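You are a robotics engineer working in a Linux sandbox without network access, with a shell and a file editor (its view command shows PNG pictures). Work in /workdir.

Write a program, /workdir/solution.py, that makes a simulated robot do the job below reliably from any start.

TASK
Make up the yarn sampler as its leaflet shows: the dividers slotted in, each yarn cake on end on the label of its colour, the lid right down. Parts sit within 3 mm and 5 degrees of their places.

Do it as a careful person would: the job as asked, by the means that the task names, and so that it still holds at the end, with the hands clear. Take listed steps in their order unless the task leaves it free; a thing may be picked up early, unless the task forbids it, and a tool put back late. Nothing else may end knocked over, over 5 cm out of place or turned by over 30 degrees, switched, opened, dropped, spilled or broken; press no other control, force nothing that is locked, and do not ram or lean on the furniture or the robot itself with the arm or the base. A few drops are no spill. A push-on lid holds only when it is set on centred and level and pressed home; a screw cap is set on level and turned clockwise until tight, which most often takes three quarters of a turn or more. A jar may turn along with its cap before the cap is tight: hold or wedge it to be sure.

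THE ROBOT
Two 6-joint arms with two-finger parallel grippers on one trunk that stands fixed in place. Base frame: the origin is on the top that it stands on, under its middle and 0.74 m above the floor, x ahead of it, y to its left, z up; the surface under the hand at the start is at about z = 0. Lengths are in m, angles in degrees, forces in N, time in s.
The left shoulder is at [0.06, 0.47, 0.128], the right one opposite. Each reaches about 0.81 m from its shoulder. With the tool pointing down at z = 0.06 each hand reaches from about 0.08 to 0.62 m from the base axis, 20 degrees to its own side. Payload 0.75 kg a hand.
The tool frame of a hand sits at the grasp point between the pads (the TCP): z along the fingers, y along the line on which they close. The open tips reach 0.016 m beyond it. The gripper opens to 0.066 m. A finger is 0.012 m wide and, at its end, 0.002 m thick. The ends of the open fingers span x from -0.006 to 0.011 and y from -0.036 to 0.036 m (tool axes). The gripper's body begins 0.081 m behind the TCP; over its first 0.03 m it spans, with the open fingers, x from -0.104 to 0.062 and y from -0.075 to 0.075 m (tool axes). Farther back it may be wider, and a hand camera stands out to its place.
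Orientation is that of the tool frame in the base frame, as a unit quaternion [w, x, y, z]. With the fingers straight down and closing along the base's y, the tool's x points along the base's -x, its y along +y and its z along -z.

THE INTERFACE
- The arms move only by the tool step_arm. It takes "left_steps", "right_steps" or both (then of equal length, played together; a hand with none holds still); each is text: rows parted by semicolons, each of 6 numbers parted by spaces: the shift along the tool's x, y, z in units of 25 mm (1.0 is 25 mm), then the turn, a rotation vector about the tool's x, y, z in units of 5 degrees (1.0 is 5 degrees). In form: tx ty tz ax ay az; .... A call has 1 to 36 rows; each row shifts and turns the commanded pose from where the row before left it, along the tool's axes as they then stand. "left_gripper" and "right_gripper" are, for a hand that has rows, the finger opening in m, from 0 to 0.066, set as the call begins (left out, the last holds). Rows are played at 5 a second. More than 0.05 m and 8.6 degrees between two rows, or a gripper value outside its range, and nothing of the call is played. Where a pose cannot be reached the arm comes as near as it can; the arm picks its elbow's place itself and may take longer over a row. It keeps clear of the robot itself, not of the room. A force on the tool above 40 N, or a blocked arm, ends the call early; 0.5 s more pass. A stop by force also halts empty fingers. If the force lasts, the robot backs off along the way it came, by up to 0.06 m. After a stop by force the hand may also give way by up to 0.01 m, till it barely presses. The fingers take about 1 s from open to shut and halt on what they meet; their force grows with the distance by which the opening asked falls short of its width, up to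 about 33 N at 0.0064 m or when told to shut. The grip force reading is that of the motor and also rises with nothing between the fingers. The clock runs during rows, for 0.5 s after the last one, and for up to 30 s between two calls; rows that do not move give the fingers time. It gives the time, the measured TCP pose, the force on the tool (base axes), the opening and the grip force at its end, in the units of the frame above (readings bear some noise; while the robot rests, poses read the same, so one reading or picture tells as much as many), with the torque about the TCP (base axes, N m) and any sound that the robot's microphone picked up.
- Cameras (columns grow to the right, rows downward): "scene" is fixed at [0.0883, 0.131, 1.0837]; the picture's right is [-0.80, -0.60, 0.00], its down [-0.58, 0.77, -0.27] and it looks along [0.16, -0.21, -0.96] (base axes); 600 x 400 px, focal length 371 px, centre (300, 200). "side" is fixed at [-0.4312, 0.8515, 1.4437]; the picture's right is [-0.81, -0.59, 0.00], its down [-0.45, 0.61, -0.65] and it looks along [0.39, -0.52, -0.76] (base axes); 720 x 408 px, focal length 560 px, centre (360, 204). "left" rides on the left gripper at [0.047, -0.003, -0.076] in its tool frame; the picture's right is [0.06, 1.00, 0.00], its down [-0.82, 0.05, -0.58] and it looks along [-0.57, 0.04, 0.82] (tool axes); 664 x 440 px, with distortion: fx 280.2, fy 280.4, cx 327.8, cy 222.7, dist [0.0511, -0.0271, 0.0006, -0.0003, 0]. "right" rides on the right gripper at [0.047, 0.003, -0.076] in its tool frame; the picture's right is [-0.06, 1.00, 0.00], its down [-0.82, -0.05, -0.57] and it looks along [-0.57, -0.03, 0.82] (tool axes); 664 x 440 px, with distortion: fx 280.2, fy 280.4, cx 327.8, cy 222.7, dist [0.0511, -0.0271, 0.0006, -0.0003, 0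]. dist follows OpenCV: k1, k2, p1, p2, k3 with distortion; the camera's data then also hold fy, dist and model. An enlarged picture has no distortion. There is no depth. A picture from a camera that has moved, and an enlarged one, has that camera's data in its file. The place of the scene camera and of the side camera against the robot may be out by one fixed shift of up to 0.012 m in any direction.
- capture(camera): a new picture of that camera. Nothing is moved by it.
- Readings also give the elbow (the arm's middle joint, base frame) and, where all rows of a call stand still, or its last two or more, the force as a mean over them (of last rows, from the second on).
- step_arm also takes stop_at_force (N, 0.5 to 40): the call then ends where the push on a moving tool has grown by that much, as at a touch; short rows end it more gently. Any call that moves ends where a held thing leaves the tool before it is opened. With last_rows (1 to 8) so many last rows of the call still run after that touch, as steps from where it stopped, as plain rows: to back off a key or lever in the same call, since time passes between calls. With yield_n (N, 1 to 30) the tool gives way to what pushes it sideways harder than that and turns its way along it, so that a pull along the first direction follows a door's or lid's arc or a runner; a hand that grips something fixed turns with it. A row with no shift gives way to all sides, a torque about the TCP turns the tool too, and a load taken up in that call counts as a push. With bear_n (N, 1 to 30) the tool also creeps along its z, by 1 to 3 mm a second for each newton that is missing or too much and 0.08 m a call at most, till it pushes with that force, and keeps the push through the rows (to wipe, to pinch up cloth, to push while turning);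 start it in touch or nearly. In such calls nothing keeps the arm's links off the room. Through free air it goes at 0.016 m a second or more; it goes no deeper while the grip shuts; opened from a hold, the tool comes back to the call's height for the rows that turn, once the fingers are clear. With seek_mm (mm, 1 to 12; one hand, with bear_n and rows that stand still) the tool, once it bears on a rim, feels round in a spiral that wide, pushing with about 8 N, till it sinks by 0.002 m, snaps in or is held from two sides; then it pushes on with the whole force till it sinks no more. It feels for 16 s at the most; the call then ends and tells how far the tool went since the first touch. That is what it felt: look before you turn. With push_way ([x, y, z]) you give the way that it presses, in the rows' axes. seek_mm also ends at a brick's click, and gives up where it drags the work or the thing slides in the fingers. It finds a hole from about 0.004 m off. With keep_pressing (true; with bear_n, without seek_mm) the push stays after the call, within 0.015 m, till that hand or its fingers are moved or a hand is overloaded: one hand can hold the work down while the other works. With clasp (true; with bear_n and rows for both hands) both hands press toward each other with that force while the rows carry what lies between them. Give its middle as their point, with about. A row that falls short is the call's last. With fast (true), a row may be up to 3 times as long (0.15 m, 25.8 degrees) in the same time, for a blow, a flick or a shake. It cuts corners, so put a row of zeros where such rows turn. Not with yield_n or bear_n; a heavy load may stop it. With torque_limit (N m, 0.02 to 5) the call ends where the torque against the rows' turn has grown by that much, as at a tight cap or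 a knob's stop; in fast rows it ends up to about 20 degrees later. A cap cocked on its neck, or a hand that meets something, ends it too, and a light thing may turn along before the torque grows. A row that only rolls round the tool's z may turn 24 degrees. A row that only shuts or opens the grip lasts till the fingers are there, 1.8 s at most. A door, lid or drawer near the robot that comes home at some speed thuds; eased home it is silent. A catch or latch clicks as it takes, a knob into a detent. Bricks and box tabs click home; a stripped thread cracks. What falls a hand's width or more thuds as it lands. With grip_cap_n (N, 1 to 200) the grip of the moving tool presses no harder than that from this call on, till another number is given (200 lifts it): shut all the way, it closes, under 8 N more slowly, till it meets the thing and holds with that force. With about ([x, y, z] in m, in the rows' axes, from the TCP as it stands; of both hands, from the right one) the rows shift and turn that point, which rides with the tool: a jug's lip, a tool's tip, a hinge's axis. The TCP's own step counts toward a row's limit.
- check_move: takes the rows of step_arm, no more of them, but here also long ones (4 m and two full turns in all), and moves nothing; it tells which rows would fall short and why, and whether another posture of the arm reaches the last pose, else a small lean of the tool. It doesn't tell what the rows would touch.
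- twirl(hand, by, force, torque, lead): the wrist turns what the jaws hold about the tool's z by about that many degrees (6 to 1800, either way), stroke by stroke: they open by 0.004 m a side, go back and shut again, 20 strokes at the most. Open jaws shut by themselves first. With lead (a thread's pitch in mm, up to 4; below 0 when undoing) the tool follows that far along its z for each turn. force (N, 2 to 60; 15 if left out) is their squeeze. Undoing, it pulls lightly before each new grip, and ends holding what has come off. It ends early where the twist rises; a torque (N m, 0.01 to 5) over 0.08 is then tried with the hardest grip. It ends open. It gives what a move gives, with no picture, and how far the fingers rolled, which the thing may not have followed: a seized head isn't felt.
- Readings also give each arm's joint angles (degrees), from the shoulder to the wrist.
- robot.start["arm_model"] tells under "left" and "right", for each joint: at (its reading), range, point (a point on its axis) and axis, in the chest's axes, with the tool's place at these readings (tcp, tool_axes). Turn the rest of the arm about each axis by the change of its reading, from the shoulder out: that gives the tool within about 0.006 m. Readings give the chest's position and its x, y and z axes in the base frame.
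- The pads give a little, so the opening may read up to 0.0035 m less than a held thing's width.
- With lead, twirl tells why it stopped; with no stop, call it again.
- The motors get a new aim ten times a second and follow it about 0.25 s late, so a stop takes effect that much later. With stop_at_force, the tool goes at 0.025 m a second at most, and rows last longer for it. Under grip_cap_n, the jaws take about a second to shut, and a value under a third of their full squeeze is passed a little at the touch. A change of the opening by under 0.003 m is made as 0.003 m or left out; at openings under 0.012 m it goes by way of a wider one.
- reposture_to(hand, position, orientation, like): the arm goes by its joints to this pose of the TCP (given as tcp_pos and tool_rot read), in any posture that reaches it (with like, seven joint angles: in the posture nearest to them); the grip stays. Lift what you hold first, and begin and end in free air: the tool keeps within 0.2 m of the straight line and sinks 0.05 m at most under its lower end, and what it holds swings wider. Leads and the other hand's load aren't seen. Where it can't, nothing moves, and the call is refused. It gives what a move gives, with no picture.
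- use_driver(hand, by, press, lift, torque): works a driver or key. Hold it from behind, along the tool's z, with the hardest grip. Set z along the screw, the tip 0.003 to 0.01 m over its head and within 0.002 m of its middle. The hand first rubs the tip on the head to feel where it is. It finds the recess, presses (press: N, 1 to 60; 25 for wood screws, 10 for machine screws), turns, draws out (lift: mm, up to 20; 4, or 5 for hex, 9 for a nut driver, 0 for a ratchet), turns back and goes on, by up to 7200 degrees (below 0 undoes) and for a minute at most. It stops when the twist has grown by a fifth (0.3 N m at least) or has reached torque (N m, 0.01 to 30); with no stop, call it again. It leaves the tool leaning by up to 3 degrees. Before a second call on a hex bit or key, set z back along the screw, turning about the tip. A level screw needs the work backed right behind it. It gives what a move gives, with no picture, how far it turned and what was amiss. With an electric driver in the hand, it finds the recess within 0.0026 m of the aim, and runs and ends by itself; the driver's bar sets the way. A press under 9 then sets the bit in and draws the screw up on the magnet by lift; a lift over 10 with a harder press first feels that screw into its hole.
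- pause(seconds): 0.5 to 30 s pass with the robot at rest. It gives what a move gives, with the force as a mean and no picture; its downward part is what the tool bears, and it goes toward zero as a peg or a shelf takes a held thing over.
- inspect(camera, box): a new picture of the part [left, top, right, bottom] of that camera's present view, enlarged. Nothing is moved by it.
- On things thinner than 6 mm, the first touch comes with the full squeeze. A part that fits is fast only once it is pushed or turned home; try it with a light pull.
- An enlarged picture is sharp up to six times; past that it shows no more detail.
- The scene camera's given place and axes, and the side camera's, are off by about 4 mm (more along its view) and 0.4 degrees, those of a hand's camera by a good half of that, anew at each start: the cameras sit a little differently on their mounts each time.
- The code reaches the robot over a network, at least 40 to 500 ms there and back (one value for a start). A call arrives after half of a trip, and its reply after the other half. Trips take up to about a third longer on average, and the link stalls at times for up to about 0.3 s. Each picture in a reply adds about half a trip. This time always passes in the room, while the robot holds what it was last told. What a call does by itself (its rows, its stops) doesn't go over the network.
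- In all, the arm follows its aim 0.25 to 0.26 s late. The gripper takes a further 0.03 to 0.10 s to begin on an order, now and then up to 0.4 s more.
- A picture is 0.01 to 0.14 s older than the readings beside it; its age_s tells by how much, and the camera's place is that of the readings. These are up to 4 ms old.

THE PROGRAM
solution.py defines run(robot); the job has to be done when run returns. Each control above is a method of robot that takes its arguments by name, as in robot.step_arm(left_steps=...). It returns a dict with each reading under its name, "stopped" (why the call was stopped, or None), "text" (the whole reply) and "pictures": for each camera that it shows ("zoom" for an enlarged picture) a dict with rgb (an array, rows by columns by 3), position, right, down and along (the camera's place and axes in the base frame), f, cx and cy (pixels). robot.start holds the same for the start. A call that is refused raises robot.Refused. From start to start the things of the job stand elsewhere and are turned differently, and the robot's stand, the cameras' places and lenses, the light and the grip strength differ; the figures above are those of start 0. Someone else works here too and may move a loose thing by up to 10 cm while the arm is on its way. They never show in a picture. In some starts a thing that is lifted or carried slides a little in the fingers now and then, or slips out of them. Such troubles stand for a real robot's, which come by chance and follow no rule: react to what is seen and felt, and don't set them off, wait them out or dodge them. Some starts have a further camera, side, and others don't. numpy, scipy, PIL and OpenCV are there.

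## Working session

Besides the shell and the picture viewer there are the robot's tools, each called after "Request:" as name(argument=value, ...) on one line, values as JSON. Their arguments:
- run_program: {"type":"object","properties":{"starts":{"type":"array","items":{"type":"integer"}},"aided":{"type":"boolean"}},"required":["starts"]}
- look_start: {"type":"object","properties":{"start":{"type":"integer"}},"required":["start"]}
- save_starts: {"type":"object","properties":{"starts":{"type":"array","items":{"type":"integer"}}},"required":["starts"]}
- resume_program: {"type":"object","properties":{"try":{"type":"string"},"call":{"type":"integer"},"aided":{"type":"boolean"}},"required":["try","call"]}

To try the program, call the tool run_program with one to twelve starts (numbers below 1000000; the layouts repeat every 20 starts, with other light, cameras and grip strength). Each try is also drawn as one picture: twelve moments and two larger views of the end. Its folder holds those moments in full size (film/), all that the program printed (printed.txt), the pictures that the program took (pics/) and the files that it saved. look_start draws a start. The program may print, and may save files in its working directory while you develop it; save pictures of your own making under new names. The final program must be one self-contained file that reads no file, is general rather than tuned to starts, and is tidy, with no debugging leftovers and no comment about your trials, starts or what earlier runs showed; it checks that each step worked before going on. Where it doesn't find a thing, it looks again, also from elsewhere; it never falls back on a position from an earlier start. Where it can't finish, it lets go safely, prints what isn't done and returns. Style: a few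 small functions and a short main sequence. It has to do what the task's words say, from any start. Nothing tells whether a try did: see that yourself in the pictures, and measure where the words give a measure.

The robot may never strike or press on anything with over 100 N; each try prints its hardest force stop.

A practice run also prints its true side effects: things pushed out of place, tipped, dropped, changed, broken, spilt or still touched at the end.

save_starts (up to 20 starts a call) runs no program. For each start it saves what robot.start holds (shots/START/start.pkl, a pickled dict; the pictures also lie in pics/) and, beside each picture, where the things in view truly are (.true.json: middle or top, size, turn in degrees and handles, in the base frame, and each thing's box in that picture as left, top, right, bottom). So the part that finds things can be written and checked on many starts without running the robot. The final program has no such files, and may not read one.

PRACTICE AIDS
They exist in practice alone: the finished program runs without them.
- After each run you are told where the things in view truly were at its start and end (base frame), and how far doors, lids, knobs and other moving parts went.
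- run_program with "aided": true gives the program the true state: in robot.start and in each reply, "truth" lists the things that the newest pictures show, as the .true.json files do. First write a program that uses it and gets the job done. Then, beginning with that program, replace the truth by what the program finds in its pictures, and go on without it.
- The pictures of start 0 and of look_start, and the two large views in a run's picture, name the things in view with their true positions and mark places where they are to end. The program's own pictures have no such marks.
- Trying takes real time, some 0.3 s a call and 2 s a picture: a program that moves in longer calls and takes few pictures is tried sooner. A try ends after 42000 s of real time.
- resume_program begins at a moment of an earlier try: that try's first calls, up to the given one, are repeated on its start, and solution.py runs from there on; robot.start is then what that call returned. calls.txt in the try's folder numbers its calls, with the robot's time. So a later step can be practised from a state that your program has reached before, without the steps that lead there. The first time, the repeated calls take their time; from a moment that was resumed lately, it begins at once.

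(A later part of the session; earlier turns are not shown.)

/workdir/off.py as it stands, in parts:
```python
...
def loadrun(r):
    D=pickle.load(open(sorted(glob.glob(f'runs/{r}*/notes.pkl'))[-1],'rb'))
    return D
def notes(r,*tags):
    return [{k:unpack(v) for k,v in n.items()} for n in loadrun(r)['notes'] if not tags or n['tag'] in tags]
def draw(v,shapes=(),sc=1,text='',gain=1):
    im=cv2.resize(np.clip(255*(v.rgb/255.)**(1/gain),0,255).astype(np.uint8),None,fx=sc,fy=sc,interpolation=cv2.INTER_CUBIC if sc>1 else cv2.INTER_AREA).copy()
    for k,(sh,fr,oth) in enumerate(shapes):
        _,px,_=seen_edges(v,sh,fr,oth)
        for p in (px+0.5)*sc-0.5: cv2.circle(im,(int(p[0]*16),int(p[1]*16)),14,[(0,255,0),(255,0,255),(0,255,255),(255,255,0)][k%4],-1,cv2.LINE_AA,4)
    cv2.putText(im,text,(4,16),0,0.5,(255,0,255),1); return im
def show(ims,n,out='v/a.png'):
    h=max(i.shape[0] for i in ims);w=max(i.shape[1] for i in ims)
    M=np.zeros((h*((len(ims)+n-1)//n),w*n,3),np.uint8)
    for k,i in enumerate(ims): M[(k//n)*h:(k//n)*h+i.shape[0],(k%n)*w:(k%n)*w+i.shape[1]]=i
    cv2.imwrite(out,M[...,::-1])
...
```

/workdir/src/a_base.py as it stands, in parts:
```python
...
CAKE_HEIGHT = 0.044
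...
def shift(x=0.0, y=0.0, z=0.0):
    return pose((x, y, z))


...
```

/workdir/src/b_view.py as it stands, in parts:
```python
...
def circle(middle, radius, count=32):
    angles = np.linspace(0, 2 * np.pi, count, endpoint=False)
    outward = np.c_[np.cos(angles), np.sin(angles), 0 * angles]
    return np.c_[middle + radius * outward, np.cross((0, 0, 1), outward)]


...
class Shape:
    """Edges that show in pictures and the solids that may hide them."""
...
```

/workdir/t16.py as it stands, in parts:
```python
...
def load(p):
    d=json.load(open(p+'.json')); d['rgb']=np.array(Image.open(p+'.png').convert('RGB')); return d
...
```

Request:
run_program(starts=[7,8,9,10,11,12,13,14,15,16,17,18])

```text
start 7: the program ran to its end; ended at 391 s after 190 calls; force stops 1, the hardest at 48 N; side effects: none; picture: runs/020_start7/film.png
truly, at the start (base frame, m): pale divider middle [0.198, 0.068, 0.027], turned -90.0 degrees; dark divider middle [0.475, 0.068, 0.027], turned -90.0 degrees; pale divider middle [0.198, -0.156, 0.027], turned -90.0 degrees; dark divider middle [0.475, -0.156, 0.027], turned -90.0 degrees; sample cake middle [0.333, -0.383, 0.033], turned -90.0 degrees; sample cake middle [0.415, -0.219, 0.033], turned -50.0 degrees; sample cake middle [0.251, -0.301, 0.033], turned -10.0 degrees; sample cake middle [0.415, -0.383, 0.033], turned 30.0 degrees; sample cake middle [0.251, -0.219, 0.033], turned 70.0 degrees; sample cake middle [0.333, -0.219, 0.033], turned 110.0 degrees; sample cake middle [0.415, -0.301, 0.033], turned 150.0 degrees; sample cake middle [0.251, -0.383, 0.033], turned -170.0 degrees; sample cake middle [0.333, -0.301, 0.033], turned -130.0 degrees; sampler lid middle [0.351, 0.294, 0.041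], turned 96.0 degrees; finishing basket middle [0.625, 0.725, 0.04], turned -90.0 degrees; yellow baby jumper middle [0.622, 0.741, 0.029], its own corners (two of the hem, then the upper outer ends) [[0.58, 0.812, 0.006], [0.688, 0.631, 0.009], [0.673, 0.771, 0.008], [0.665, 0.769, 0.005]], the middle of its top edge [0.659, 0.798, 0.019], 21% lying open
truly, at the end (base frame, m): pale divider middle [0.364, -0.043, 0.032], turned -90.0 degrees; dark divider middle [0.475, 0.068, 0.027], turned -90.0 degrees; pale divider middle [0.304, -0.044, 0.032], turned -90.0 degrees; dark divider middle [0.475, -0.156, 0.027], turned -90.0 degrees; sample cake middle [0.333, -0.383, 0.033], turned -90.0 degrees; sample cake middle [0.415, -0.219, 0.033], turned -50.0 degrees; sample cake middle [0.251, -0.301, 0.033], turned -10.0 degrees; sample cake middle [0.415, -0.383, 0.033], turned 30.0 degrees; sample cake middle [0.251, -0.219, 0.033], turned 70.0 degrees; sample cake middle [0.333, -0.219, 0.033], turned 110.0 degrees; sample cake middle [0.415, -0.301, 0.033], turned 150.0 degrees; sample cake middle [0.251, -0.383, 0.033], turned -170.0 degrees; sample cake middle [0.333, -0.301, 0.033], turned -130.0 degrees; sampler lid middle [0.351, 0.294, 0.041], turned 96.0 degrees; sampler box middle [0.334, -0.043, 0.028], turned -90.0 degrees; sampler board middle [0.34, -0.044, 0.011], turned -90.0 degrees
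f.send(rows)
    ~~~~~~~~~^^^^^^
  File "solution.py", line 549, in send
    self.take(self.robot.step_arm(**options))
              ~~~~~~~~~~~~~~~~~~~^^^^^^^^^^^
  File "solution.py", line 1246, in call
    r=getattr(s._r,name)(**kw); s.calls+=1
           ~~~~~~~~~~~~^^
Refused: row 1 steps farther than a row can; nothing moved

   !! stopped 186 stopped in row 21 (left hand): the force on the tool passed its limit at 48 N (the readings 
Setback: the left arm was stopped in row 21 (left hand): the force on the tool passed its limit at 48 N (the r

start 8: the program ran to its end; ended at 737 s after 394 calls; force stops 0; side effects: none; picture: runs/020_start8/film.png
truly, at the start (base frame, m): pale divider middle [0.198, 0.068, 0.027], turned -90.0 degrees; dark divider middle [0.475, 0.068, 0.027], turned -90.0 degrees; pale divider middle [0.198, -0.156, 0.027], turned -90.0 degrees; dark divider middle [0.475, -0.156, 0.027], turned -90.0 degrees; sample cake middle [0.333, -0.383, 0.033], turned -90.0 degrees; sample cake middle [0.415, -0.219, 0.033], turned -50.0 degrees; sample cake middle [0.251, -0.301, 0.033], turned -10.0 degrees; sample cake middle [0.415, -0.383, 0.033], turned 30.0 degrees; sample cake middle [0.251, -0.219, 0.033], turned 70.0 degrees; sample cake middle [0.333, -0.219, 0.033], turned 110.0 degrees; sample cake middle [0.415, -0.301, 0.033], turned 150.0 degrees; sample cake middle [0.251, -0.383, 0.033], turned -170.0 degrees; sample cake middle [0.333, -0.301, 0.033], turned -130.0 degrees; sampler lid middle [0.335, 0.221, 0.041], turned -90.0 degrees; sampler box middle [0.335, -0.044, 0.028], turned -90.0 degrees; sampler board middle [0.34, -0.044, 0.011], turned -90.0 degrees
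truly, at the end (base frame, m): pale divider middle [0.366, -0.043, 0.032], turned -90.0 degrees; dark divider middle [0.336, -0.011, 0.032], turned 0.0 degrees; pale divider middle [0.306, -0.043, 0.032], turned -90.0 degrees; dark divider middle [0.336, -0.075, 0.032], turned -180.0 degrees; sample cake middle [0.396, 0.019, 0.042], turned -31.0 degrees; sample cake middle [0.415, -0.219, 0.033], turned -50.0 degrees; sample cake middle [0.251, -0.301, 0.033], turned -10.0 degrees; sample cake middle [0.415, -0.383, 0.033], turned 30.0 degrees; sample cake middle [0.251, -0.219, 0.033], turned 70.0 degrees; sample cake middle [0.333, -0.219, 0.033], turned 110.0 degrees; sample cake middle [0.415, -0.301, 0.033], turned 150.0 degrees; sample cake middle [0.251, -0.383, 0.033], turned -170.0 degrees; sample cake middle [0.333, -0.301, 0.033], turned -130.0 degrees; sampler lid middle [0.335, 0.221, 0.041], turned -90.0 degrees; sampler box middle [0.336, -0.043, 0.028], turned -90.0 degrees; sampler board middle [0.34, -0.044, 0.011], turned -90.0 degrees
l
    self.move(*ends, tool)
    ~~~~~~~~~^^^^^^^^^^^^^
  File "solution.py", line 613, in move
    self.follow(path[1:], force)
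    ~~~~~~~~~~~^^^^^^^^^^^^^^^^^
  File "solution.py", line 570, in follow
    self.send(rows)
    ~~~~~~~~~^^^^^^
  File "solution.py", line 553, in send
    raise Setback("the %s arm was %s" % (self.side, self.reply["stopped"]))
<run_path>.Setback: the left arm was stopped in row 4 (left hand): the held thing left the tool; the commanded pose is now the measured one

   !! stopped 390 stopped in row 3 (left hand): the held thing left the tool; the commanded pose is now the me
Setback: the left arm was stopped in row 3 (left hand): the held thing left the tool; the commanded pose is no
   !! stopped 394 stopped in row 4 (left hand): the held thing left the tool; the commanded pose is now the me

start 9: the program ran to its end; ended at 1096 s after 689 calls; force stops 0; side effects: none; picture: runs/020_start9/film.png
truly, at the start (base frame, m): pale divider middle [0.198, 0.068, 0.027], turned -90.0 degrees; dark divider middle [0.475, 0.068, 0.027], turned -90.0 degrees; pale divider middle [0.198, -0.156, 0.027], turned -90.0 degrees; dark divider middle [0.475, -0.156, 0.027], turned -90.0 degrees; sample cake middle [0.333, -0.383, 0.033], turned -90.0 degrees; sample cake middle [0.42, -0.207, 0.033], turned 86.0 degrees; sample cake middle [0.251, -0.301, 0.033], turned -10.0 degrees; sample cake middle [0.415, -0.383, 0.033], turned 30.0 degrees; sample cake middle [0.24, -0.2, 0.033], turned -90.0 degrees; sample cake middle [0.333, -0.219, 0.033], turned 110.0 degrees; sample cake middle [0.415, -0.301, 0.033], turned 150.0 degrees; sample cake middle [0.251, -0.383, 0.033], turned -170.0 degrees; sample cake middle [0.333, -0.301, 0.033], turned -130.0 degrees; sampler lid middle [0.337, 0.253, 0.041], turned -83.0 degrees; sampler box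 middle [0.335, -0.044, 0.028], turned -90.0 degrees; sampler board middle [0.34, -0.044, 0.011], turned -90.0 degrees
truly, at the end (base frame, m): pale divider middle [0.304, -0.045, 0.032], turned -90.0 degrees; dark divider middle [0.334, -0.013, 0.032], turned 0.0 degrees; pale divider middle [0.364, -0.045, 0.032], turned -90.0 degrees; dark divider middle [0.334, -0.077, 0.032], turned -180.0 degrees; sample cake middle [0.396, 0.019, 0.038], turned -66.0 degrees; sample cake middle [0.395, -0.044, 0.038], turned 93.0 degrees; sample cake middle [0.395, -0.108, 0.038], turned -10.0 degrees; sample cake middle [0.334, 0.02, 0.038], turned 57.0 degrees; sample cake middle [0.334, -0.044, 0.038], turned -105.0 degrees; sample cake middle [0.334, -0.108, 0.038], turned 109.0 degrees; sample cake middle [0.274, 0.02, 0.038], turned 167.0 degrees; sample cake middle [0.275, -0.045, 0.038], turned -152.0 degrees; sample cake middle [0.274, -0.109, 0.038], turned -121.0 degrees; sampler lid middle [0.334, -0.045, 0.063], turned -90.0 degrees; yellow baby jumper middle [0.622, 0.741, 0.029], its own corners (two of the hem, then the upper outer ends) [[0.58, 0.812, 0.006], [0.688, 0.631, 0.009], [0.673, 0.771, 0.008], [0.665, 0.769, 0.005]], the middle of its top edge [0.659, 0.798, 0.019], 21% lying open; finishing basket middle [0.625, 0.725, 0.04], turned -90.0 degrees
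   !! stopped 615 stopped in row 8 (left hand): the held thing left the tool; the commanded pose is now the me
Setback: the left arm was stopped in row 8 (left hand): the held thing left the tool; the commanded pose is no
Setback: the lid is not right down
Setback: the lid is not in view
Setback: the lid is not in view
Not done: the lid

start 10: the program ran to its end; ended at 1214 s after 664 calls; force stops 0; side effects: none; picture: runs/020_start10/film.png
truly, at the start (base frame, m): pale divider middle [0.198, 0.068, 0.027], turned -90.0 degrees; dark divider middle [0.475, 0.068, 0.027], turned -90.0 degrees; pale divider middle [0.198, -0.156, 0.027], turned -90.0 degrees; dark divider middle [0.475, -0.156, 0.027], turned -90.0 degrees; sample cake middle [0.333, -0.383, 0.033], turned -90.0 degrees; sample cake middle [0.415, -0.219, 0.033], turned -50.0 degrees; sample cake middle [0.251, -0.301, 0.033], turned -10.0 degrees; sample cake middle [0.415, -0.383, 0.033], turned 30.0 degrees; sample cake middle [0.251, -0.219, 0.033], turned 70.0 degrees; sample cake middle [0.333, -0.219, 0.033], turned 110.0 degrees; sample cake middle [0.415, -0.301, 0.033], turned 150.0 degrees; sample cake middle [0.251, -0.383, 0.033], turned -170.0 degrees; sample cake middle [0.333, -0.301, 0.033], turned -130.0 degrees; sampler lid middle [0.355, 0.209, 0.041], turned 89.0 degrees; finishing basket middle [0.625, 0.725, 0.04], turned -90.0 degrees; yellow baby jumper middle [0.622, 0.741, 0.029], its own corners (two of the hem, then the upper outer ends) [[0.58, 0.812, 0.006], [0.688, 0.631, 0.009], [0.673, 0.771, 0.008], [0.665, 0.769, 0.005]], the middle of its top edge [0.659, 0.798, 0.019], 21% lying open
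truly, at the end (base frame, m): pale divider middle [0.304, -0.045, 0.032], turned -90.0 degrees; dark divider middle [0.334, -0.013, 0.032], turned 0.0 degrees; pale divider middle [0.364, -0.045, 0.032], turned -90.0 degrees; dark divider middle [0.334, -0.077, 0.032], turned -180.0 degrees; sample cake middle [0.395, 0.02, 0.038], turned -66.0 degrees; sample cake middle [0.394, -0.045, 0.038], turned -43.0 degrees; sample cake middle [0.395, -0.108, 0.038], turned -12.0 degrees; sample cake middle [0.334, 0.02, 0.038], turned 57.0 degrees; sample cake middle [0.335, -0.044, 0.038], turned 58.0 degrees; sample cake middle [0.334, -0.108, 0.038], turned 109.0 degrees; sample cake middle [0.275, 0.02, 0.038], turned 166.0 degrees; sample cake middle [0.275, -0.044, 0.038], turned -153.0 degrees; sample cake middle [0.275, -0.109, 0.038], turned -121.0 degrees; sampler lid middle [0.334, -0.045, 0.063], turned 90.0 degrees; yellow baby jumper middle [0.622, 0.741, 0.029], its own corners (two of the hem, then the upper outer ends) [[0.58, 0.812, 0.006], [0.688, 0.631, 0.009], [0.673, 0.771, 0.008], [0.665, 0.769, 0.005]], the middle of its top edge [0.659, 0.798, 0.019], 21% lying open; finishing basket middle [0.625, 0.725, 0.04], turned -90.0 degrees
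Setback: the lid is not right down
Setback: the lid is not in view
Setback: the lid is not in view
Setback: the lid is not in view
Not done: the lid

start 11: the program ran to its end; ended at 1288 s after 810 calls; force stops 0; side effects: none; picture: runs/020_start11/film.png
truly, at the start (base frame, m): pale divider middle [0.198, 0.068, 0.027], turned -90.0 degrees; dark divider middle [0.475, 0.068, 0.027], turned -90.0 degrees; pale divider middle [0.198, -0.156, 0.027], turned -90.0 degrees; dark divider middle [0.475, -0.156, 0.027], turned -90.0 degrees; sample cake middle [0.333, -0.383, 0.033], turned -90.0 degrees; sample cake middle [0.415, -0.219, 0.033], turned -50.0 degrees; sample cake middle [0.251, -0.301, 0.033], turned -10.0 degrees; sample cake middle [0.415, -0.383, 0.033], turned 30.0 degrees; sample cake middle [0.251, -0.219, 0.033], turned 70.0 degrees; sample cake middle [0.333, -0.219, 0.033], turned 110.0 degrees; sample cake middle [0.415, -0.301, 0.033], turned 150.0 degrees; sample cake middle [0.251, -0.383, 0.033], turned -170.0 degrees; sample cake middle [0.333, -0.301, 0.033], turned -130.0 degrees; sampler lid middle [0.36, 0.318, 0.041], turned 42.0 degrees; finishing basket middle [0.625, 0.725, 0.04], turned -90.0 degrees; yellow baby jumper middle [0.622, 0.741, 0.029], its own corners (two of the hem, then the upper outer ends) [[0.581, 0.812, 0.006], [0.688, 0.63, 0.009], [0.673, 0.77, 0.008], [0.665, 0.769, 0.005]], the middle of its top edge [0.659, 0.798, 0.019], 21% lying open
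truly, at the end (base frame, m): pale divider middle [0.364, -0.044, 0.032], turned -90.0 degrees; dark divider middle [0.334, -0.012, 0.032], turned 0.0 degrees; pale divider middle [0.305, -0.044, 0.032], turned -90.0 degrees; dark divider middle [0.334, -0.076, 0.032], turned -180.0 degrees; sample cake middle [0.397, 0.015, 0.038], turned -59.0 degrees; sample cake middle [0.395, -0.042, 0.038], turned -44.0 degrees; sample cake middle [0.394, -0.107, 0.038], turned -12.0 degrees; sample cake middle [0.335, 0.02, 0.038], turned 56.0 degrees; sample cake middle [0.333, -0.044, 0.038], turned 58.0 degrees; sample cake middle [0.333, -0.108, 0.038], turned 109.0 degrees; sample cake middle [0.276, 0.019, 0.038], turned 169.0 degrees; sample cake middle [0.273, -0.044, 0.038], turned -154.0 degrees; sample cake middle [0.274, -0.109, 0.038], turned -121.0 degrees; sampler lid middle [0.334, -0.044, 0.063], turned 90.0 degrees; yellow baby jumper middle [0.622, 0.741, 0.029], its own corners (two of the hem, then the upper outer ends) [[0.581, 0.812, 0.006], [0.688, 0.63, 0.009], [0.673, 0.77, 0.008], [0.665, 0.769, 0.005]], the middle of its top edge [0.659, 0.798, 0.019], 21% lying open; finishing basket middle [0.625, 0.725, 0.04], turned -90.0 degrees
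Setback: the purple cake stands off its label
Setback: the purple cake stands off its label
Setback: the lid is not right down
Setback: the lid is not in view
Setback: the lid is not in view
Setback: the lid is not in view
Not done: the lid

start 12: the program ran to its end; ended at 924 s after 552 calls; force stops 0; side effects: none; picture: runs/020_start12/film.png
truly, at the start (base frame, m): pale divider middle [0.198, 0.068, 0.027], turned -90.0 degrees; dark divider middle [0.475, 0.068, 0.027], turned -90.0 degrees; pale divider middle [0.198, -0.156, 0.027], turned -90.0 degrees; dark divider middle [0.475, -0.156, 0.027], turned -90.0 degrees; sample cake middle [0.333, -0.383, 0.033], turned -90.0 degrees; sample cake middle [0.415, -0.219, 0.033], turned -50.0 degrees; sample cake middle [0.251, -0.301, 0.033], turned -10.0 degrees; sample cake middle [0.415, -0.383, 0.033], turned 30.0 degrees; sample cake middle [0.251, -0.219, 0.033], turned 70.0 degrees; sample cake middle [0.333, -0.219, 0.033], turned 110.0 degrees; sample cake middle [0.415, -0.301, 0.033], turned 150.0 degrees; sample cake middle [0.251, -0.383, 0.033], turned -170.0 degrees; sample cake middle [0.333, -0.301, 0.033], turned -130.0 degrees; sampler lid middle [0.333, 0.32, 0.041], turned 92.0 degrees; yellow baby jumper middle [0.622, 0.741, 0.029], its own corners (two of the hem, then the upper outer ends) [[0.58, 0.812, 0.006], [0.688, 0.631, 0.009], [0.673, 0.771, 0.008], [0.665, 0.769, 0.005]], the middle of its top edge [0.659, 0.798, 0.019], 21% lying open; finishing basket middle [0.625, 0.725, 0.04], turned -90.0 degrees
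truly, at the end (base frame, m): pale divider middle [0.304, -0.045, 0.032], turned -90.0 degrees; dark divider middle [0.334, -0.012, 0.032], turned 0.0 degrees; pale divider middle [0.364, -0.045, 0.032], turned -90.0 degrees; dark divider middle [0.334, -0.076, 0.032], turned -180.0 degrees; sample cake middle [0.395, 0.02, 0.038], turned -61.0 degrees; sample cake middle [0.395, -0.044, 0.038], turned -43.0 degrees; sample cake middle [0.393, -0.108, 0.038], turned -10.0 degrees; sample cake middle [0.335, 0.019, 0.038], turned 57.0 degrees; sample cake middle [0.335, -0.044, 0.038], turned 58.0 degrees; sample cake middle [0.334, -0.109, 0.038], turned 110.0 degrees; sample cake middle [0.275, 0.019, 0.038], turned 166.0 degrees; sample cake middle [0.275, -0.043, 0.038], turned -150.0 degrees; sample cake middle [0.275, -0.109, 0.038], turned -120.0 degrees; sampler lid middle [0.334, -0.044, 0.063], turned 90.0 degrees; yellow baby jumper middle [0.622, 0.741, 0.029], its own corners (two of the hem, then the upper outer ends) [[0.58, 0.812, 0.006], [0.688, 0.631, 0.009], [0.673, 0.771, 0.008], [0.665, 0.769, 0.005]], the middle of its top edge [0.659, 0.798, 0.019], 21% lying open; finishing basket middle [0.625, 0.725, 0.04], turned -90.0 degrees
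The sampler is made up.

start 13: the program ran to its end; ended at 1006 s after 545 calls; force stops 0; side effects: none; picture: runs/020_start13/film.png
truly, at the start (base frame, m): pale divider middle [0.198, 0.068, 0.027], turned -90.0 degrees; dark divider middle [0.475, 0.068, 0.027], turned -90.0 degrees; pale divider middle [0.198, -0.156, 0.027], turned -90.0 degrees; dark divider middle [0.475, -0.156, 0.027], turned -90.0 degrees; sample cake middle [0.333, -0.383, 0.033], turned -90.0 degrees; sample cake middle [0.415, -0.219, 0.033], turned -50.0 degrees; sample cake middle [0.251, -0.301, 0.033], turned -10.0 degrees; sample cake middle [0.415, -0.383, 0.033], turned 30.0 degrees; sample cake middle [0.251, -0.219, 0.033], turned 70.0 degrees; sample cake middle [0.333, -0.219, 0.033], turned 110.0 degrees; sample cake middle [0.415, -0.301, 0.033], turned 150.0 degrees; sample cake middle [0.231, -0.376, 0.033], turned 6.0 degrees; sample cake middle [0.333, -0.301, 0.033], turned -130.0 degrees; sampler lid middle [0.335, 0.221, 0.041], turned -90.0 degrees; yellow baby jumper middle [0.622, 0.741, 0.029], its own corners (two of the hem, then the upper outer ends) [[0.58, 0.812, 0.006], [0.688, 0.631, 0.009], [0.673, 0.771, 0.008], [0.665, 0.769, 0.005]], the middle of its top edge [0.659, 0.798, 0.019], 21% lying open; finishing basket middle [0.625, 0.725, 0.04], turned -90.0 degrees
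truly, at the end (base frame, m): pale divider middle [0.364, -0.043, 0.032], turned -90.0 degrees; dark divider middle [0.334, -0.011, 0.032], turned 0.0 degrees; pale divider middle [0.304, -0.043, 0.032], turned -90.0 degrees; dark divider middle [0.334, -0.075, 0.032], turned 180.0 degrees; sample cake middle [0.395, 0.022, 0.038], turned -65.0 degrees; sample cake middle [0.394, -0.043, 0.038], turned -42.0 degrees; sample cake middle [0.394, -0.107, 0.038], turned -10.0 degrees; sample cake middle [0.334, 0.022, 0.038], turned 55.0 degrees; sample cake middle [0.334, -0.043, 0.038], turned 60.0 degrees; sample cake middle [0.334, -0.106, 0.038], turned 110.0 degrees; sample cake middle [0.274, 0.022, 0.038], turned 167.0 degrees; sample cake middle [0.275, -0.043, 0.038], turned 19.0 degrees; sample cake middle [0.275, -0.107, 0.038], turned -120.0 degrees; sampler lid middle [0.334, -0.043, 0.063], turned -90.0 degrees; yellow baby jumper middle [0.622, 0.741, 0.029], its own corners (two of the hem, then the upper outer ends) [[0.58, 0.812, 0.006], [0.688, 0.631, 0.009], [0.673, 0.771, 0.008], [0.665, 0.769, 0.005]], the middle of its top edge [0.659, 0.798, 0.019], 21% lying open; finishing basket middle [0.625, 0.725, 0.04], turned -90.0 degrees
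The sampler is made up.

start 14: the program ran to its end; ended at 928 s after 584 calls; force stops 0; side effects: none; picture: runs/020_start14/film.png
truly, at the start (base frame, m): pale divider middle [0.198, 0.068, 0.027], turned -90.0 degrees; dark divider middle [0.475, 0.068, 0.027], turned -90.0 degrees; pale divider middle [0.198, -0.156, 0.027], turned -90.0 degrees; dark divider middle [0.475, -0.156, 0.027], turned -90.0 degrees; sample cake middle [0.333, -0.383, 0.033], turned -90.0 degrees; sample cake middle [0.415, -0.219, 0.033], turned -50.0 degrees; sample cake middle [0.251, -0.301, 0.033], turned -10.0 degrees; sample cake middle [0.431, -0.378, 0.033], turned 105.0 degrees; sample cake middle [0.251, -0.219, 0.033], turned 70.0 degrees; sample cake middle [0.333, -0.219, 0.033], turned 110.0 degrees; sample cake middle [0.415, -0.301, 0.033], turned 150.0 degrees; sample cake middle [0.251, -0.383, 0.033], turned -170.0 degrees; sample cake middle [0.333, -0.301, 0.033], turned -130.0 degrees; sampler lid middle [0.394, 0.297, 0.041], turned -176.0 degrees; finishing basket middle [0.625, 0.725, 0.04], turned -90.0 degrees; yellow baby jumper middle [0.622, 0.741, 0.029], its own corners (two of the hem, then the upper outer ends) [[0.58, 0.812, 0.006], [0.688, 0.631, 0.009], [0.673, 0.771, 0.008], [0.665, 0.769, 0.005]], the middle of its top edge [0.659, 0.798, 0.019], 21% lying open
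truly, at the end (base frame, m): pale divider middle [0.304, -0.045, 0.032], turned -90.0 degrees; dark divider middle [0.334, -0.013, 0.032], turned 0.0 degrees; pale divider middle [0.365, -0.045, 0.032], turned -90.0 degrees; dark divider middle [0.334, -0.077, 0.032], turned -180.0 degrees; sample cake middle [0.395, 0.021, 0.038], turned -65.0 degrees; sample cake middle [0.393, -0.044, 0.038], turned -43.0 degrees; sample cake middle [0.393, -0.109, 0.038], turned -10.0 degrees; sample cake middle [0.335, 0.019, 0.038], turned 134.0 degrees; sample cake middle [0.333, -0.045, 0.038], turned 60.0 degrees; sample cake middle [0.333, -0.109, 0.038], turned 110.0 degrees; sample cake middle [0.275, 0.02, 0.038], turned 166.0 degrees; sample cake middle [0.274, -0.045, 0.038], turned -151.0 degrees; sample cake middle [0.275, -0.108, 0.038], turned -120.0 degrees; sampler lid middle [0.394, 0.297, 0.041], turned -176.0 degrees; yellow baby jumper middle [0.622, 0.741, 0.029], its own corners (two of the hem, then the upper outer ends) [[0.58, 0.812, 0.006], [0.688, 0.631, 0.009], [0.673, 0.771, 0.008], [0.665, 0.769, 0.005]], the middle of its top edge [0.659, 0.798, 0.019], 21% lying open; finishing basket middle [0.625, 0.725, 0.04], turned -90.0 degrees
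Setback: the lid is not in view
Setback: the lid is not in view
Setback: the lid is not in view
Setback: the lid is not in view
Not done: the lid

start 15: the program ran to its end; ended at 1410 s after 886 calls; force stops 0; side effects: none; picture: runs/020_start15/film.png
truly, at the start (base frame, m): pale divider middle [0.198, 0.068, 0.027], turned -90.0 degrees; dark divider middle [0.475, 0.068, 0.027], turned -90.0 degrees; pale divider middle [0.198, -0.156, 0.027], turned -90.0 degrees; dark divider middle [0.475, -0.156, 0.027], turned -90.0 degrees; sample cake middle [0.333, -0.383, 0.033], turned -90.0 degrees; sample cake middle [0.427, -0.209, 0.033], turned 156.0 degrees; sample cake middle [0.251, -0.301, 0.033], turned -10.0 degrees; sample cake middle [0.415, -0.383, 0.033], turned 30.0 degrees; sample cake middle [0.251, -0.219, 0.033], turned 70.0 degrees; sample cake middle [0.333, -0.219, 0.033], turned 110.0 degrees; sample cake middle [0.415, -0.301, 0.033], turned 150.0 degrees; sample cake middle [0.251, -0.383, 0.033], turned -170.0 degrees; sample cake middle [0.333, -0.301, 0.033], turned -130.0 degrees; sampler lid middle [0.335, 0.221, 0.041], turned -90.0 degrees; finishing basket middle [0.625, 0.725, 0.04], turned -90.0 degrees; yellow baby jumper middle [0.622, 0.741, 0.029], its own corners (two of the hem, then the upper outer ends) [[0.581, 0.812, 0.006], [0.688, 0.63, 0.009], [0.673, 0.77, 0.008], [0.665, 0.769, 0.005]], the middle of its top edge [0.659, 0.798, 0.019], 21% lying open
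truly, at the end (base frame, m): pale divider middle [0.306, -0.044, 0.032], turned -90.0 degrees; dark divider middle [0.335, -0.011, 0.032], turned 0.0 degrees; pale divider middle [0.365, -0.044, 0.032], turned -90.0 degrees; dark divider middle [0.335, -0.076, 0.032], turned 180.0 degrees; sample cake middle [0.395, 0.02, 0.038], turned -65.0 degrees; sample cake middle [0.397, -0.044, 0.038], turned 163.0 degrees; sample cake middle [0.396, -0.107, 0.038], turned -10.0 degrees; sample cake middle [0.336, 0.022, 0.038], turned 59.0 degrees; sample cake middle [0.336, -0.042, 0.038], turned 59.0 degrees; sample cake middle [0.336, -0.107, 0.038], turned 110.0 degrees; sample cake middle [0.275, 0.021, 0.038], turned 149.0 degrees; sample cake middle [0.276, -0.042, 0.038], turned -151.0 degrees; sample cake middle [0.276, -0.106, 0.038], turned -121.0 degrees; sampler lid middle [0.335, -0.044, 0.063], turned -90.0 degrees; yellow baby jumper middle [0.622, 0.741, 0.029], its own corners (two of the hem, then the upper outer ends) [[0.581, 0.812, 0.006], [0.688, 0.63, 0.009], [0.673, 0.77, 0.008], [0.665, 0.769, 0.005]], the middle of its top edge [0.659, 0.798, 0.019], 21% lying open; finishing basket middle [0.625, 0.725, 0.04], turned -90.0 degrees
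Setback: the cream cake stands off its label
The sampler is made up.

start 16: the program ran to its end; ended at 1110 s after 591 calls; force stops 0; side effects: none; picture: runs/020_start16/film.png
truly, at the start (base frame, m): pale divider middle [0.198, 0.068, 0.027], turned -90.0 degrees; dark divider middle [0.475, 0.068, 0.027], turned -90.0 degrees; pale divider middle [0.198, -0.156, 0.027], turned -90.0 degrees; dark divider middle [0.475, -0.156, 0.027], turned -90.0 degrees; sample cake middle [0.333, -0.383, 0.033], turned -90.0 degrees; sample cake middle [0.421, -0.196, 0.033], turned -71.0 degrees; sample cake middle [0.251, -0.301, 0.033], turned -10.0 degrees; sample cake middle [0.415, -0.383, 0.033], turned 30.0 degrees; sample cake middle [0.244, -0.212, 0.033], turned 93.0 degrees; sample cake middle [0.333, -0.219, 0.033], turned 110.0 degrees; sample cake middle [0.442, -0.293, 0.033], turned -145.0 degrees; sample cake middle [0.251, -0.383, 0.033], turned -170.0 degrees; sample cake middle [0.333, -0.301, 0.033], turned -130.0 degrees; sampler lid middle [0.345, 0.249, 0.041], turned -85.0 degrees; finishing basket middle [0.625, 0.725, 0.04], turned -90.0 degrees; yellow baby jumper middle [0.622, 0.741, 0.029], its own corners (two of the hem, then the upper outer ends) [[0.581, 0.812, 0.006], [0.688, 0.63, 0.009], [0.673, 0.77, 0.008], [0.665, 0.769, 0.005]], the middle of its top edge [0.659, 0.798, 0.019], 21% lying open
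truly, at the end (base frame, m): pale divider middle [0.304, -0.044, 0.032], turned -90.0 degrees; dark divider middle [0.334, -0.011, 0.032], turned 0.0 degrees; pale divider middle [0.365, -0.043, 0.032], turned -90.0 degrees; dark divider middle [0.334, -0.075, 0.032], turned 180.0 degrees; sample cake middle [0.395, 0.022, 0.038], turned -66.0 degrees; sample cake middle [0.396, -0.042, 0.038], turned -66.0 degrees; sample cake middle [0.394, -0.107, 0.038], turned -11.0 degrees; sample cake middle [0.336, 0.02, 0.038], turned 57.0 degrees; sample cake middle [0.335, -0.042, 0.038], turned 79.0 degrees; sample cake middle [0.335, -0.107, 0.038], turned 109.0 degrees; sample cake middle [0.275, 0.022, 0.038], turned -127.0 degrees; sample cake middle [0.275, -0.044, 0.038], turned -152.0 degrees; sample cake middle [0.275, -0.107, 0.038], turned -120.0 degrees; sampler lid middle [0.335, -0.044, 0.063], turned -90.0 degrees; yellow baby jumper middle [0.622, 0.741, 0.029], its own corners (two of the hem, then the upper outer ends) [[0.581, 0.812, 0.006], [0.688, 0.63, 0.009], [0.673, 0.77, 0.008], [0.665, 0.769, 0.005]], the middle of its top edge [0.659, 0.798, 0.019], 21% lying open; finishing basket middle [0.625, 0.725, 0.04], turned -90.0 degrees
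The sampler is made up.

start 17: the program ran to its end; ended at 1222 s after 622 calls; force stops 0; side effects: none; picture: runs/020_start17/film.png
truly, at the start (base frame, m): pale divider middle [0.198, 0.068, 0.027], turned -90.0 degrees; dark divider middle [0.475, 0.068, 0.027], turned -90.0 degrees; pale divider middle [0.198, -0.156, 0.027], turned -90.0 degrees; dark divider middle [0.475, -0.156, 0.027], turned -90.0 degrees; sample cake middle [0.333, -0.383, 0.033], turned -90.0 degrees; sample cake middle [0.415, -0.219, 0.033], turned -50.0 degrees; sample cake middle [0.251, -0.301, 0.033], turned -10.0 degrees; sample cake middle [0.415, -0.383, 0.033], turned 30.0 degrees; sample cake middle [0.251, -0.219, 0.033], turned 70.0 degrees; sample cake middle [0.333, -0.219, 0.033], turned 110.0 degrees; sample cake middle [0.415, -0.301, 0.033], turned 150.0 degrees; sample cake middle [0.251, -0.383, 0.033], turned -170.0 degrees; sample cake middle [0.333, -0.301, 0.033], turned -130.0 degrees; sampler lid middle [0.335, 0.221, 0.041], turned -90.0 degrees; finishing basket middle [0.625, 0.725, 0.04], turned -90.0 degrees; yellow baby jumper middle [0.622, 0.741, 0.029], its own corners (two of the hem, then the upper outer ends) [[0.581, 0.812, 0.006], [0.688, 0.63, 0.009], [0.673, 0.77, 0.008], [0.665, 0.769, 0.005]], the middle of its top edge [0.659, 0.798, 0.019], 21% lying open
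truly, at the end (base frame, m): pale divider middle [0.364, -0.044, 0.032], turned -90.0 degrees; dark divider middle [0.334, -0.012, 0.032], turned 0.0 degrees; pale divider middle [0.304, -0.044, 0.032], turned -90.0 degrees; dark divider middle [0.334, -0.076, 0.032], turned -180.0 degrees; sample cake middle [0.394, 0.021, 0.038], turned -66.0 degrees; sample cake middle [0.394, -0.043, 0.038], turned -44.0 degrees; sample cake middle [0.395, -0.106, 0.038], turned -12.0 degrees; sample cake middle [0.334, 0.021, 0.038], turned 57.0 degrees; sample cake middle [0.334, -0.043, 0.038], turned 59.0 degrees; sample cake middle [0.334, -0.107, 0.038], turned 109.0 degrees; sample cake middle [0.275, 0.022, 0.038], turned 166.0 degrees; sample cake middle [0.275, -0.044, 0.038], turned -153.0 degrees; sample cake middle [0.274, -0.107, 0.038], turned -120.0 degrees; sampler lid middle [0.334, -0.044, 0.063], turned -90.0 degrees; yellow baby jumper middle [0.622, 0.741, 0.029], its own corners (two of the hem, then the upper outer ends) [[0.581, 0.812, 0.006], [0.688, 0.63, 0.009], [0.673, 0.77, 0.008], [0.665, 0.769, 0.005]], the middle of its top edge [0.659, 0.798, 0.019], 21% lying open; finishing basket middle [0.625, 0.725, 0.04], turned -90.0 degrees
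The sampler is made up.

start 18: the program ran to its end; ended at 1081 s after 717 calls; force stops 0; side effects: none; picture: runs/020_start18/film.png
truly, at the start (base frame, m): pale divider middle [0.198, 0.068, 0.027], turned -90.0 degrees; dark divider middle [0.475, 0.068, 0.027], turned -90.0 degrees; pale divider middle [0.198, -0.156, 0.027], turned -90.0 degrees; dark divider middle [0.475, -0.156, 0.027], turned -90.0 degrees; sample cake middle [0.333, -0.383, 0.033], turned -90.0 degrees; sample cake middle [0.415, -0.219, 0.033], turned -50.0 degrees; sample cake middle [0.251, -0.301, 0.033], turned -10.0 degrees; sample cake middle [0.415, -0.383, 0.033], turned 30.0 degrees; sample cake middle [0.251, -0.219, 0.033], turned 70.0 degrees; sample cake middle [0.333, -0.219, 0.033], turned 110.0 degrees; sample cake middle [0.415, -0.301, 0.033], turned 150.0 degrees; sample cake middle [0.251, -0.383, 0.033], turned -170.0 degrees; sample cake middle [0.333, -0.301, 0.033], turned -130.0 degrees; sampler lid middle [0.335, 0.221, 0.041], turned -90.0 degrees; finishing basket middle [0.625, 0.725, 0.04], turned -90.0 degrees; yellow baby jumper middle [0.622, 0.741, 0.029], its own corners (two of the hem, then the upper outer ends) [[0.58, 0.812, 0.006], [0.688, 0.631, 0.009], [0.673, 0.771, 0.008], [0.665, 0.769, 0.005]], the middle of its top edge [0.659, 0.798, 0.019], 21% lying open
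truly, at the end (base frame, m): pale divider middle [0.304, -0.045, 0.032], turned -90.0 degrees; dark divider middle [0.334, -0.013, 0.032], turned 0.0 degrees; pale divider middle [0.364, -0.045, 0.032], turned -90.0 degrees; dark divider middle [0.334, -0.077, 0.032], turned -180.0 degrees; sample cake middle [0.393, 0.019, 0.038], turned -65.0 degrees; sample cake middle [0.394, -0.043, 0.038], turned -44.0 degrees; sample cake middle [0.395, -0.108, 0.038], turned -13.0 degrees; sample cake middle [0.334, 0.02, 0.038], turned 56.0 degrees; sample cake middle [0.334, -0.045, 0.038], turned 57.0 degrees; sample cake middle [0.334, -0.108, 0.038], turned 108.0 degrees; sample cake middle [0.274, 0.019, 0.038], turned 166.0 degrees; sample cake middle [0.273, -0.045, 0.038], turned -153.0 degrees; sample cake middle [0.274, -0.109, 0.038], turned -122.0 degrees; sampler lid middle [0.334, -0.045, 0.063], turned -90.0 degrees; yellow baby jumper middle [0.622, 0.741, 0.029], its own corners (two of the hem, then the upper outer ends) [[0.58, 0.812, 0.006], [0.688, 0.631, 0.009], [0.673, 0.771, 0.008], [0.665, 0.769, 0.005]], the middle of its top edge [0.659, 0.798, 0.019], 21% lying open; finishing basket middle [0.625, 0.725, 0.04], turned -90.0 degrees
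Setback: the lid is not right down
Setback: the lid is not in view
Setback: the lid is not in view
Setback: the lid is not in view
Not done: the lid
```

```bash
cd /workdir; echo; echo "--7"; grep -v "^    " runs/020_start7/log.txt | grep -B12 -m1 "Setback" | cut -c1-130; grep -B6 -m1 "!! stopped" runs/020_start7/log.txt | cut -c1-330; echo "--8"; sed -n '/== the red/,$p' runs/020_start8/log.txt | grep -v "locate\|first share\|survey" | cut -c1-110 | head -48
```

```text
--7
  feet [ 4.92 -0.34 35.51  4.46 -0.53 48.65] [4.1, -6.9, -1.7]
  feet [ 3.68 -0.27 34.06  3.29 -0.32 46.11] [-2.5, 4.1, 1.1]
  feet [ 0.03  4.01 23.24 -0.59  1.84 38.29] [4.5, -13.6, -2.2]
  feet [-0.33  3.44 23.35 -0.35  0.83 24.26] [-3.8, 2.0, -0.3]
  feet [ 0.99 -0.17 11.46  0.65  1.92 22.62] [2.3, -2.6, 5.5]
  feet [ 0.9  -0.26  9.34  0.48  0.57 21.74] [-8.2, 13.7, -1.9]
  feet [ 0.8  -0.01  9.35  0.46 -0.29 20.51] [-8.1, 15.7, -1.9]
  feet [-0.38 -0.1   0.63 -0.38  0.06  0.2 ] [-1.4, 4.5, 7.5]
  released [ 0.47 -0.36  0.54  0.2   0.09  0.1 ]
== a dark divider 178
CHECKPOINT 3 call 178
   !! stopped 186 stopped in row 21 (left hand): the force on the tool passed its limit at 48 N (the readings are from after the s
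Setback: the left arm was stopped in row 21 (left hand): the force on the tool passed its limit at 48 N (the readings are from aft
  released [ 0.47 -0.36  0.54  0.2   0.09  0.1 ]
== a dark divider 178
CHECKPOINT 3 call 178
    survey box 0.83 [-0.86  1.48 -0.    0.   -0.    0.05]
    lid [ 17.23 337.21  -0.69  -0.02  -0.02   5.75] 0.99
    dividers dark [(array([ 141.49, -113.05,   -0.21,    0.18,   -0.13,  -90.  ]), np.float64(0.82)), (array([141.59, 111.25,  -0.03,   0.09,  -0.12, -90.03]), np.float64(0.94)), (array([141.34, -35.34,   0.07,   0.1 ,  -0.08, -90.02]), np.float64(0.49)), (array([141.39,  19.82,   0.12,   0.16,   0.02, -89.99]), np.float64(0.5))
   !! stopped 186 stopped in row 21 (left hand): the force on the tool passed its limit at 48 N (the readings are from after the stop); the commanded pose is now the measured one
--8
== the red cake 279
CHECKPOINT 5 call 279
  scene red [ -61.6 -402.6   -6. ]
  plan right 12 17
    cake red [  -1.6 -338.6    0. ] [-2.8 -1.6  0. ]
  gripped the red cake right 0.049 7.5
    cake red [  -4.4 -340.2    0. ] [-0.8 -0.8  0. ]
    cake red [57.62 63.47 51.87] [-2.  -1.6  0. ]
    cake red [60.2  65.83 11.43] [ 0.  -0.4  0. ]
  down [0.2  1.43 5.43]
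    cake red [60.32 63.5   6.43] [1.2 0.8 0. ]
  down [1.52 0.3  0.43]
    cake red [60.16 63.96  7.6 ] [ 0.  -0.4  0. ]
  down [ 0.16 -0.44  1.6 ]
  scene red [2.6 2.8 0. ]
  plan left 4 -42
    cake red [62.6 66.8  6. ] [0.  0.4 0. ]
  gripped the red cake left 0.0492 4.1
    cake red [62.6 67.2  6. ] [-0.4  1.2  0. ]
    cake red [67.41 70.93 57.02] [-2.   0.8  0. ]
    cake red [58.45 63.47  7.32] [-6.4  6.4  0. ]
  down [-7.95  5.87  1.32]
    cake red [59.88 63.07  7.81] [-6.4  5.2  0. ]
  down [-6.52  4.27  1.81]
   !! stopped 390 stopped in row 3 (left hand): the held thing left the tool; the commanded pose is now the me
Setback: the left arm was stopped in row 3 (left hand): the held thing left the tool; the commanded pose is no
   !! stopped 394 stopped in row 4 (left hand): the held thing left the tool; the commanded pose is now the me
Traceback (most recent call last):
  File "solution.py", line 1201, in attempt
    step(bench)
    ~~~~^^^^^^^
  File "solution.py", line 1076, in put_cake
    lower_cake(bench, arm, yarn, held, grasp(CAKE_GRASP, corner, lean))
    ~~~~~~~~~~^^^^^^^^^^^^^^^^^^^^^^^^^^^^^^^^^^^^^^^^^^^^^^^^^^^^^^^^^
  File "solution.py", line 1048, in lower_cake
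    arm.settle(shift(z=0.001) @ cell @ turned @ shift(*-held), 0.0007)
    ~~~~~~~~~~^^^^^^^^^^^^^^^^^^^^^^^^^^^^^^^^^^^^^^^^^^^^^^^^^^^^^^^^
  File "solution.py", line 622, in settle
    self.follow([self.joints + 0.7 * (self.joints_for(tool) - self.joints)])
    ~~~~~~~~~~~^^^^^^^^^^^^^^^^^^^^^^^^^^^^^^^^^^^^^^^^^^^^^^^^^^^^^^^^^^^^^
  File "solution.py", line 570, in follow
    self.send(rows)
    ~~~~~~~~~^^^^^^
  File "solution.py", line 553, in send
    raise Setback("the %s arm was %s" % (self.side, self.reply["stopped"]))
<run_path>.Setback: the left arm was stopped in row 3 (left hand): the held thing left the tool; the commanded

During handling of the above exception, another exception occurred:
```

```bash
cd /workdir && cat > t25.py <<'E'
exec(open('off.py').read())
N=notes('020_start8','cake')
ims=[]
for n in N[1:2]+N[2:3]+N[5:6]+N[7:11]:
    v=n['view']; sh=Shape([circle((0,0,CAKE_HEIGHT),0.008),circle((0,0,0.022),0.025)])
    ims.append(draw(v,[(sh,shift(*n['seen']),[])],1,'call %d'%n['call'])[:300,130:530])
n=notes('020_start8','setback')[0]
ims.append(draw(n['views'][0],[],1,'setback')[:300,130:530])
n=notes('020_start7','setback')[0]
ims+= [draw(n['views'][0],[],0.6,'7 left'),draw(n['views'][2],[],0.66,'7 scene')]
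show(ims,4)
D=loadrun('020_start7')
for k in (184,185):
    name,kw,r=D['log'][k]; print(name,r['left_tcp_pos'],r['left_joint angles'],r['left_contact_force'],r['left_elbow'])
print(D['log'][177][2]['left_tcp_pos'],D['log'][177][2]['left_joint angles'])
print([ (i+1,l[0]) for i,l in enumerate(D['log'])][176:188])
E
python t25.py
```

```text
Traceback (most recent call last):
  File "/workdir/t25.py", line 14, in <module>
    name,kw,r=D['log'][k]; print(name,r['left_tcp_pos'],r['left_joint angles'],r['left_contact_force'],r['left_elbow'])
                                      ~^^^^^^^^^^^^^^^^
KeyError: 'left_tcp_pos'
```

View /workdir/v/a.png

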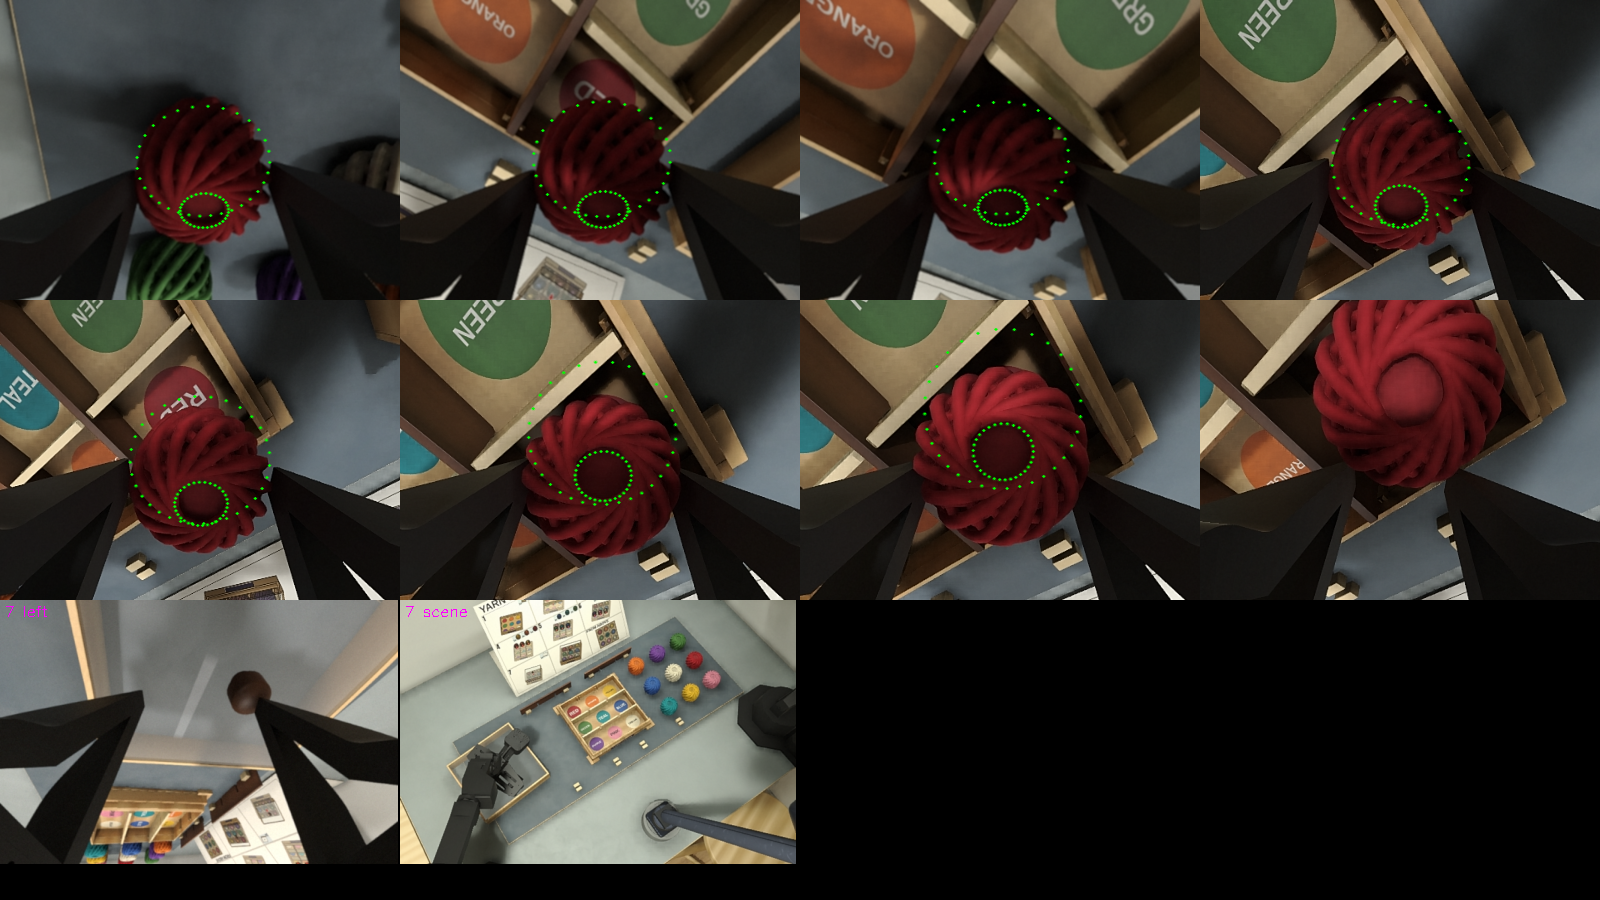

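```bash
cd /workdir && cat > t26.py <<'E'
exec(open('off.py').read())
D=loadrun('020_start7')
for k in range(175,187):
    name,kw,r=D['log'][k]
    if name=='step_arm': print(k+1,[x for x in kw],len(list(kw.values())[0].split(';')),r['left_tcp_pos'],r['left_joint angles'],r['left_contact_force'])
c=pickle.load(open('runs/020_start7/ck_3.pkl','rb'))['arms'][0]
for k in ('low','play','load','offsets','aim','joints'): print(k,np.degrees(c[k]))
kw=D['log'][185][1]
st=np.array([r.split() for r in kw['left_steps'].split(';')],float); print(st[:24:2])
E
python t26.py
```

```text
179 ['left_steps'] 31 [0.3402, 0.4456, 0.2428] [5.3, -14.9, 0.0, 103.1, -0.4, 91.6, 2.1] [0.5, -2.1, -4.1]
180 ['left_steps'] 30 [0.343, 0.4658, 0.2524] [0.8, -14.9, 0.0, 101.3, 0.1, 92.7, 1.5] [-3.7, -1.1, -4.0]
181 ['left_steps'] 30 [0.3435, 0.466, 0.253] [0.7, -14.9, 0.0, 101.2, 0.1, 92.7, 1.5] [-2.0, 0.1, -2.0]
182 ['right_steps'] 30 [0.3438, 0.4662, 0.2534] [0.7, -14.9, 0.0, 101.1, 0.1, 92.7, 1.5] [-1.1, 0.2, -1.5]
186 ['left_steps'] 29 [0.3226, 0.2851, 0.082] [35.5, -6.8, 0.0, 128.1, -0.8, 46.9, -40.5] [-4.3, 2.8, 0.4]
low [-0.25 -1.34  6.36 -0.29 -3.37 -0.34]
play [0.51 1.29 0.42 0.18 0.34 0.43]
load [0. 0. 0. 0. 0. 0.]
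offsets [-0.71  0.07 -0.18  2.77 -1.04  0.98]
aim [ 59.42  61.55  11.57   0.45 103.24 -31.1 ]
joints [ 59.32  61.04  17.46   0.24 100.24 -31.23]
[[ 0.   -0.    0.   -0.    0.   -0.  ]
 [-0.11 -0.18  0.   -0.   -0.    0.24]
 [-0.15 -0.35  0.11  0.01 -0.03  0.46]
 [-0.22 -0.55  0.24  0.02 -0.14  0.75]
 [-0.31 -0.66  0.41  0.03 -0.08  0.98]
 [-0.3  -0.67  0.58  0.04 -0.09  1.14]
 [-0.2  -0.62  0.71  0.04 -0.09  1.23]
 [-0.02 -0.57  0.75  0.03 -0.09  1.25]
 [ 0.19 -0.58  0.71  0.02 -0.08  1.2 ]
 [ 0.38 -0.64  0.62  0.01 -0.06  1.06]
 [ 0.49 -0.73  0.49 -0.   -0.04  0.85]
 [ 0.48 -0.72  0.34 -0.01 -0.02  0.58]]
```

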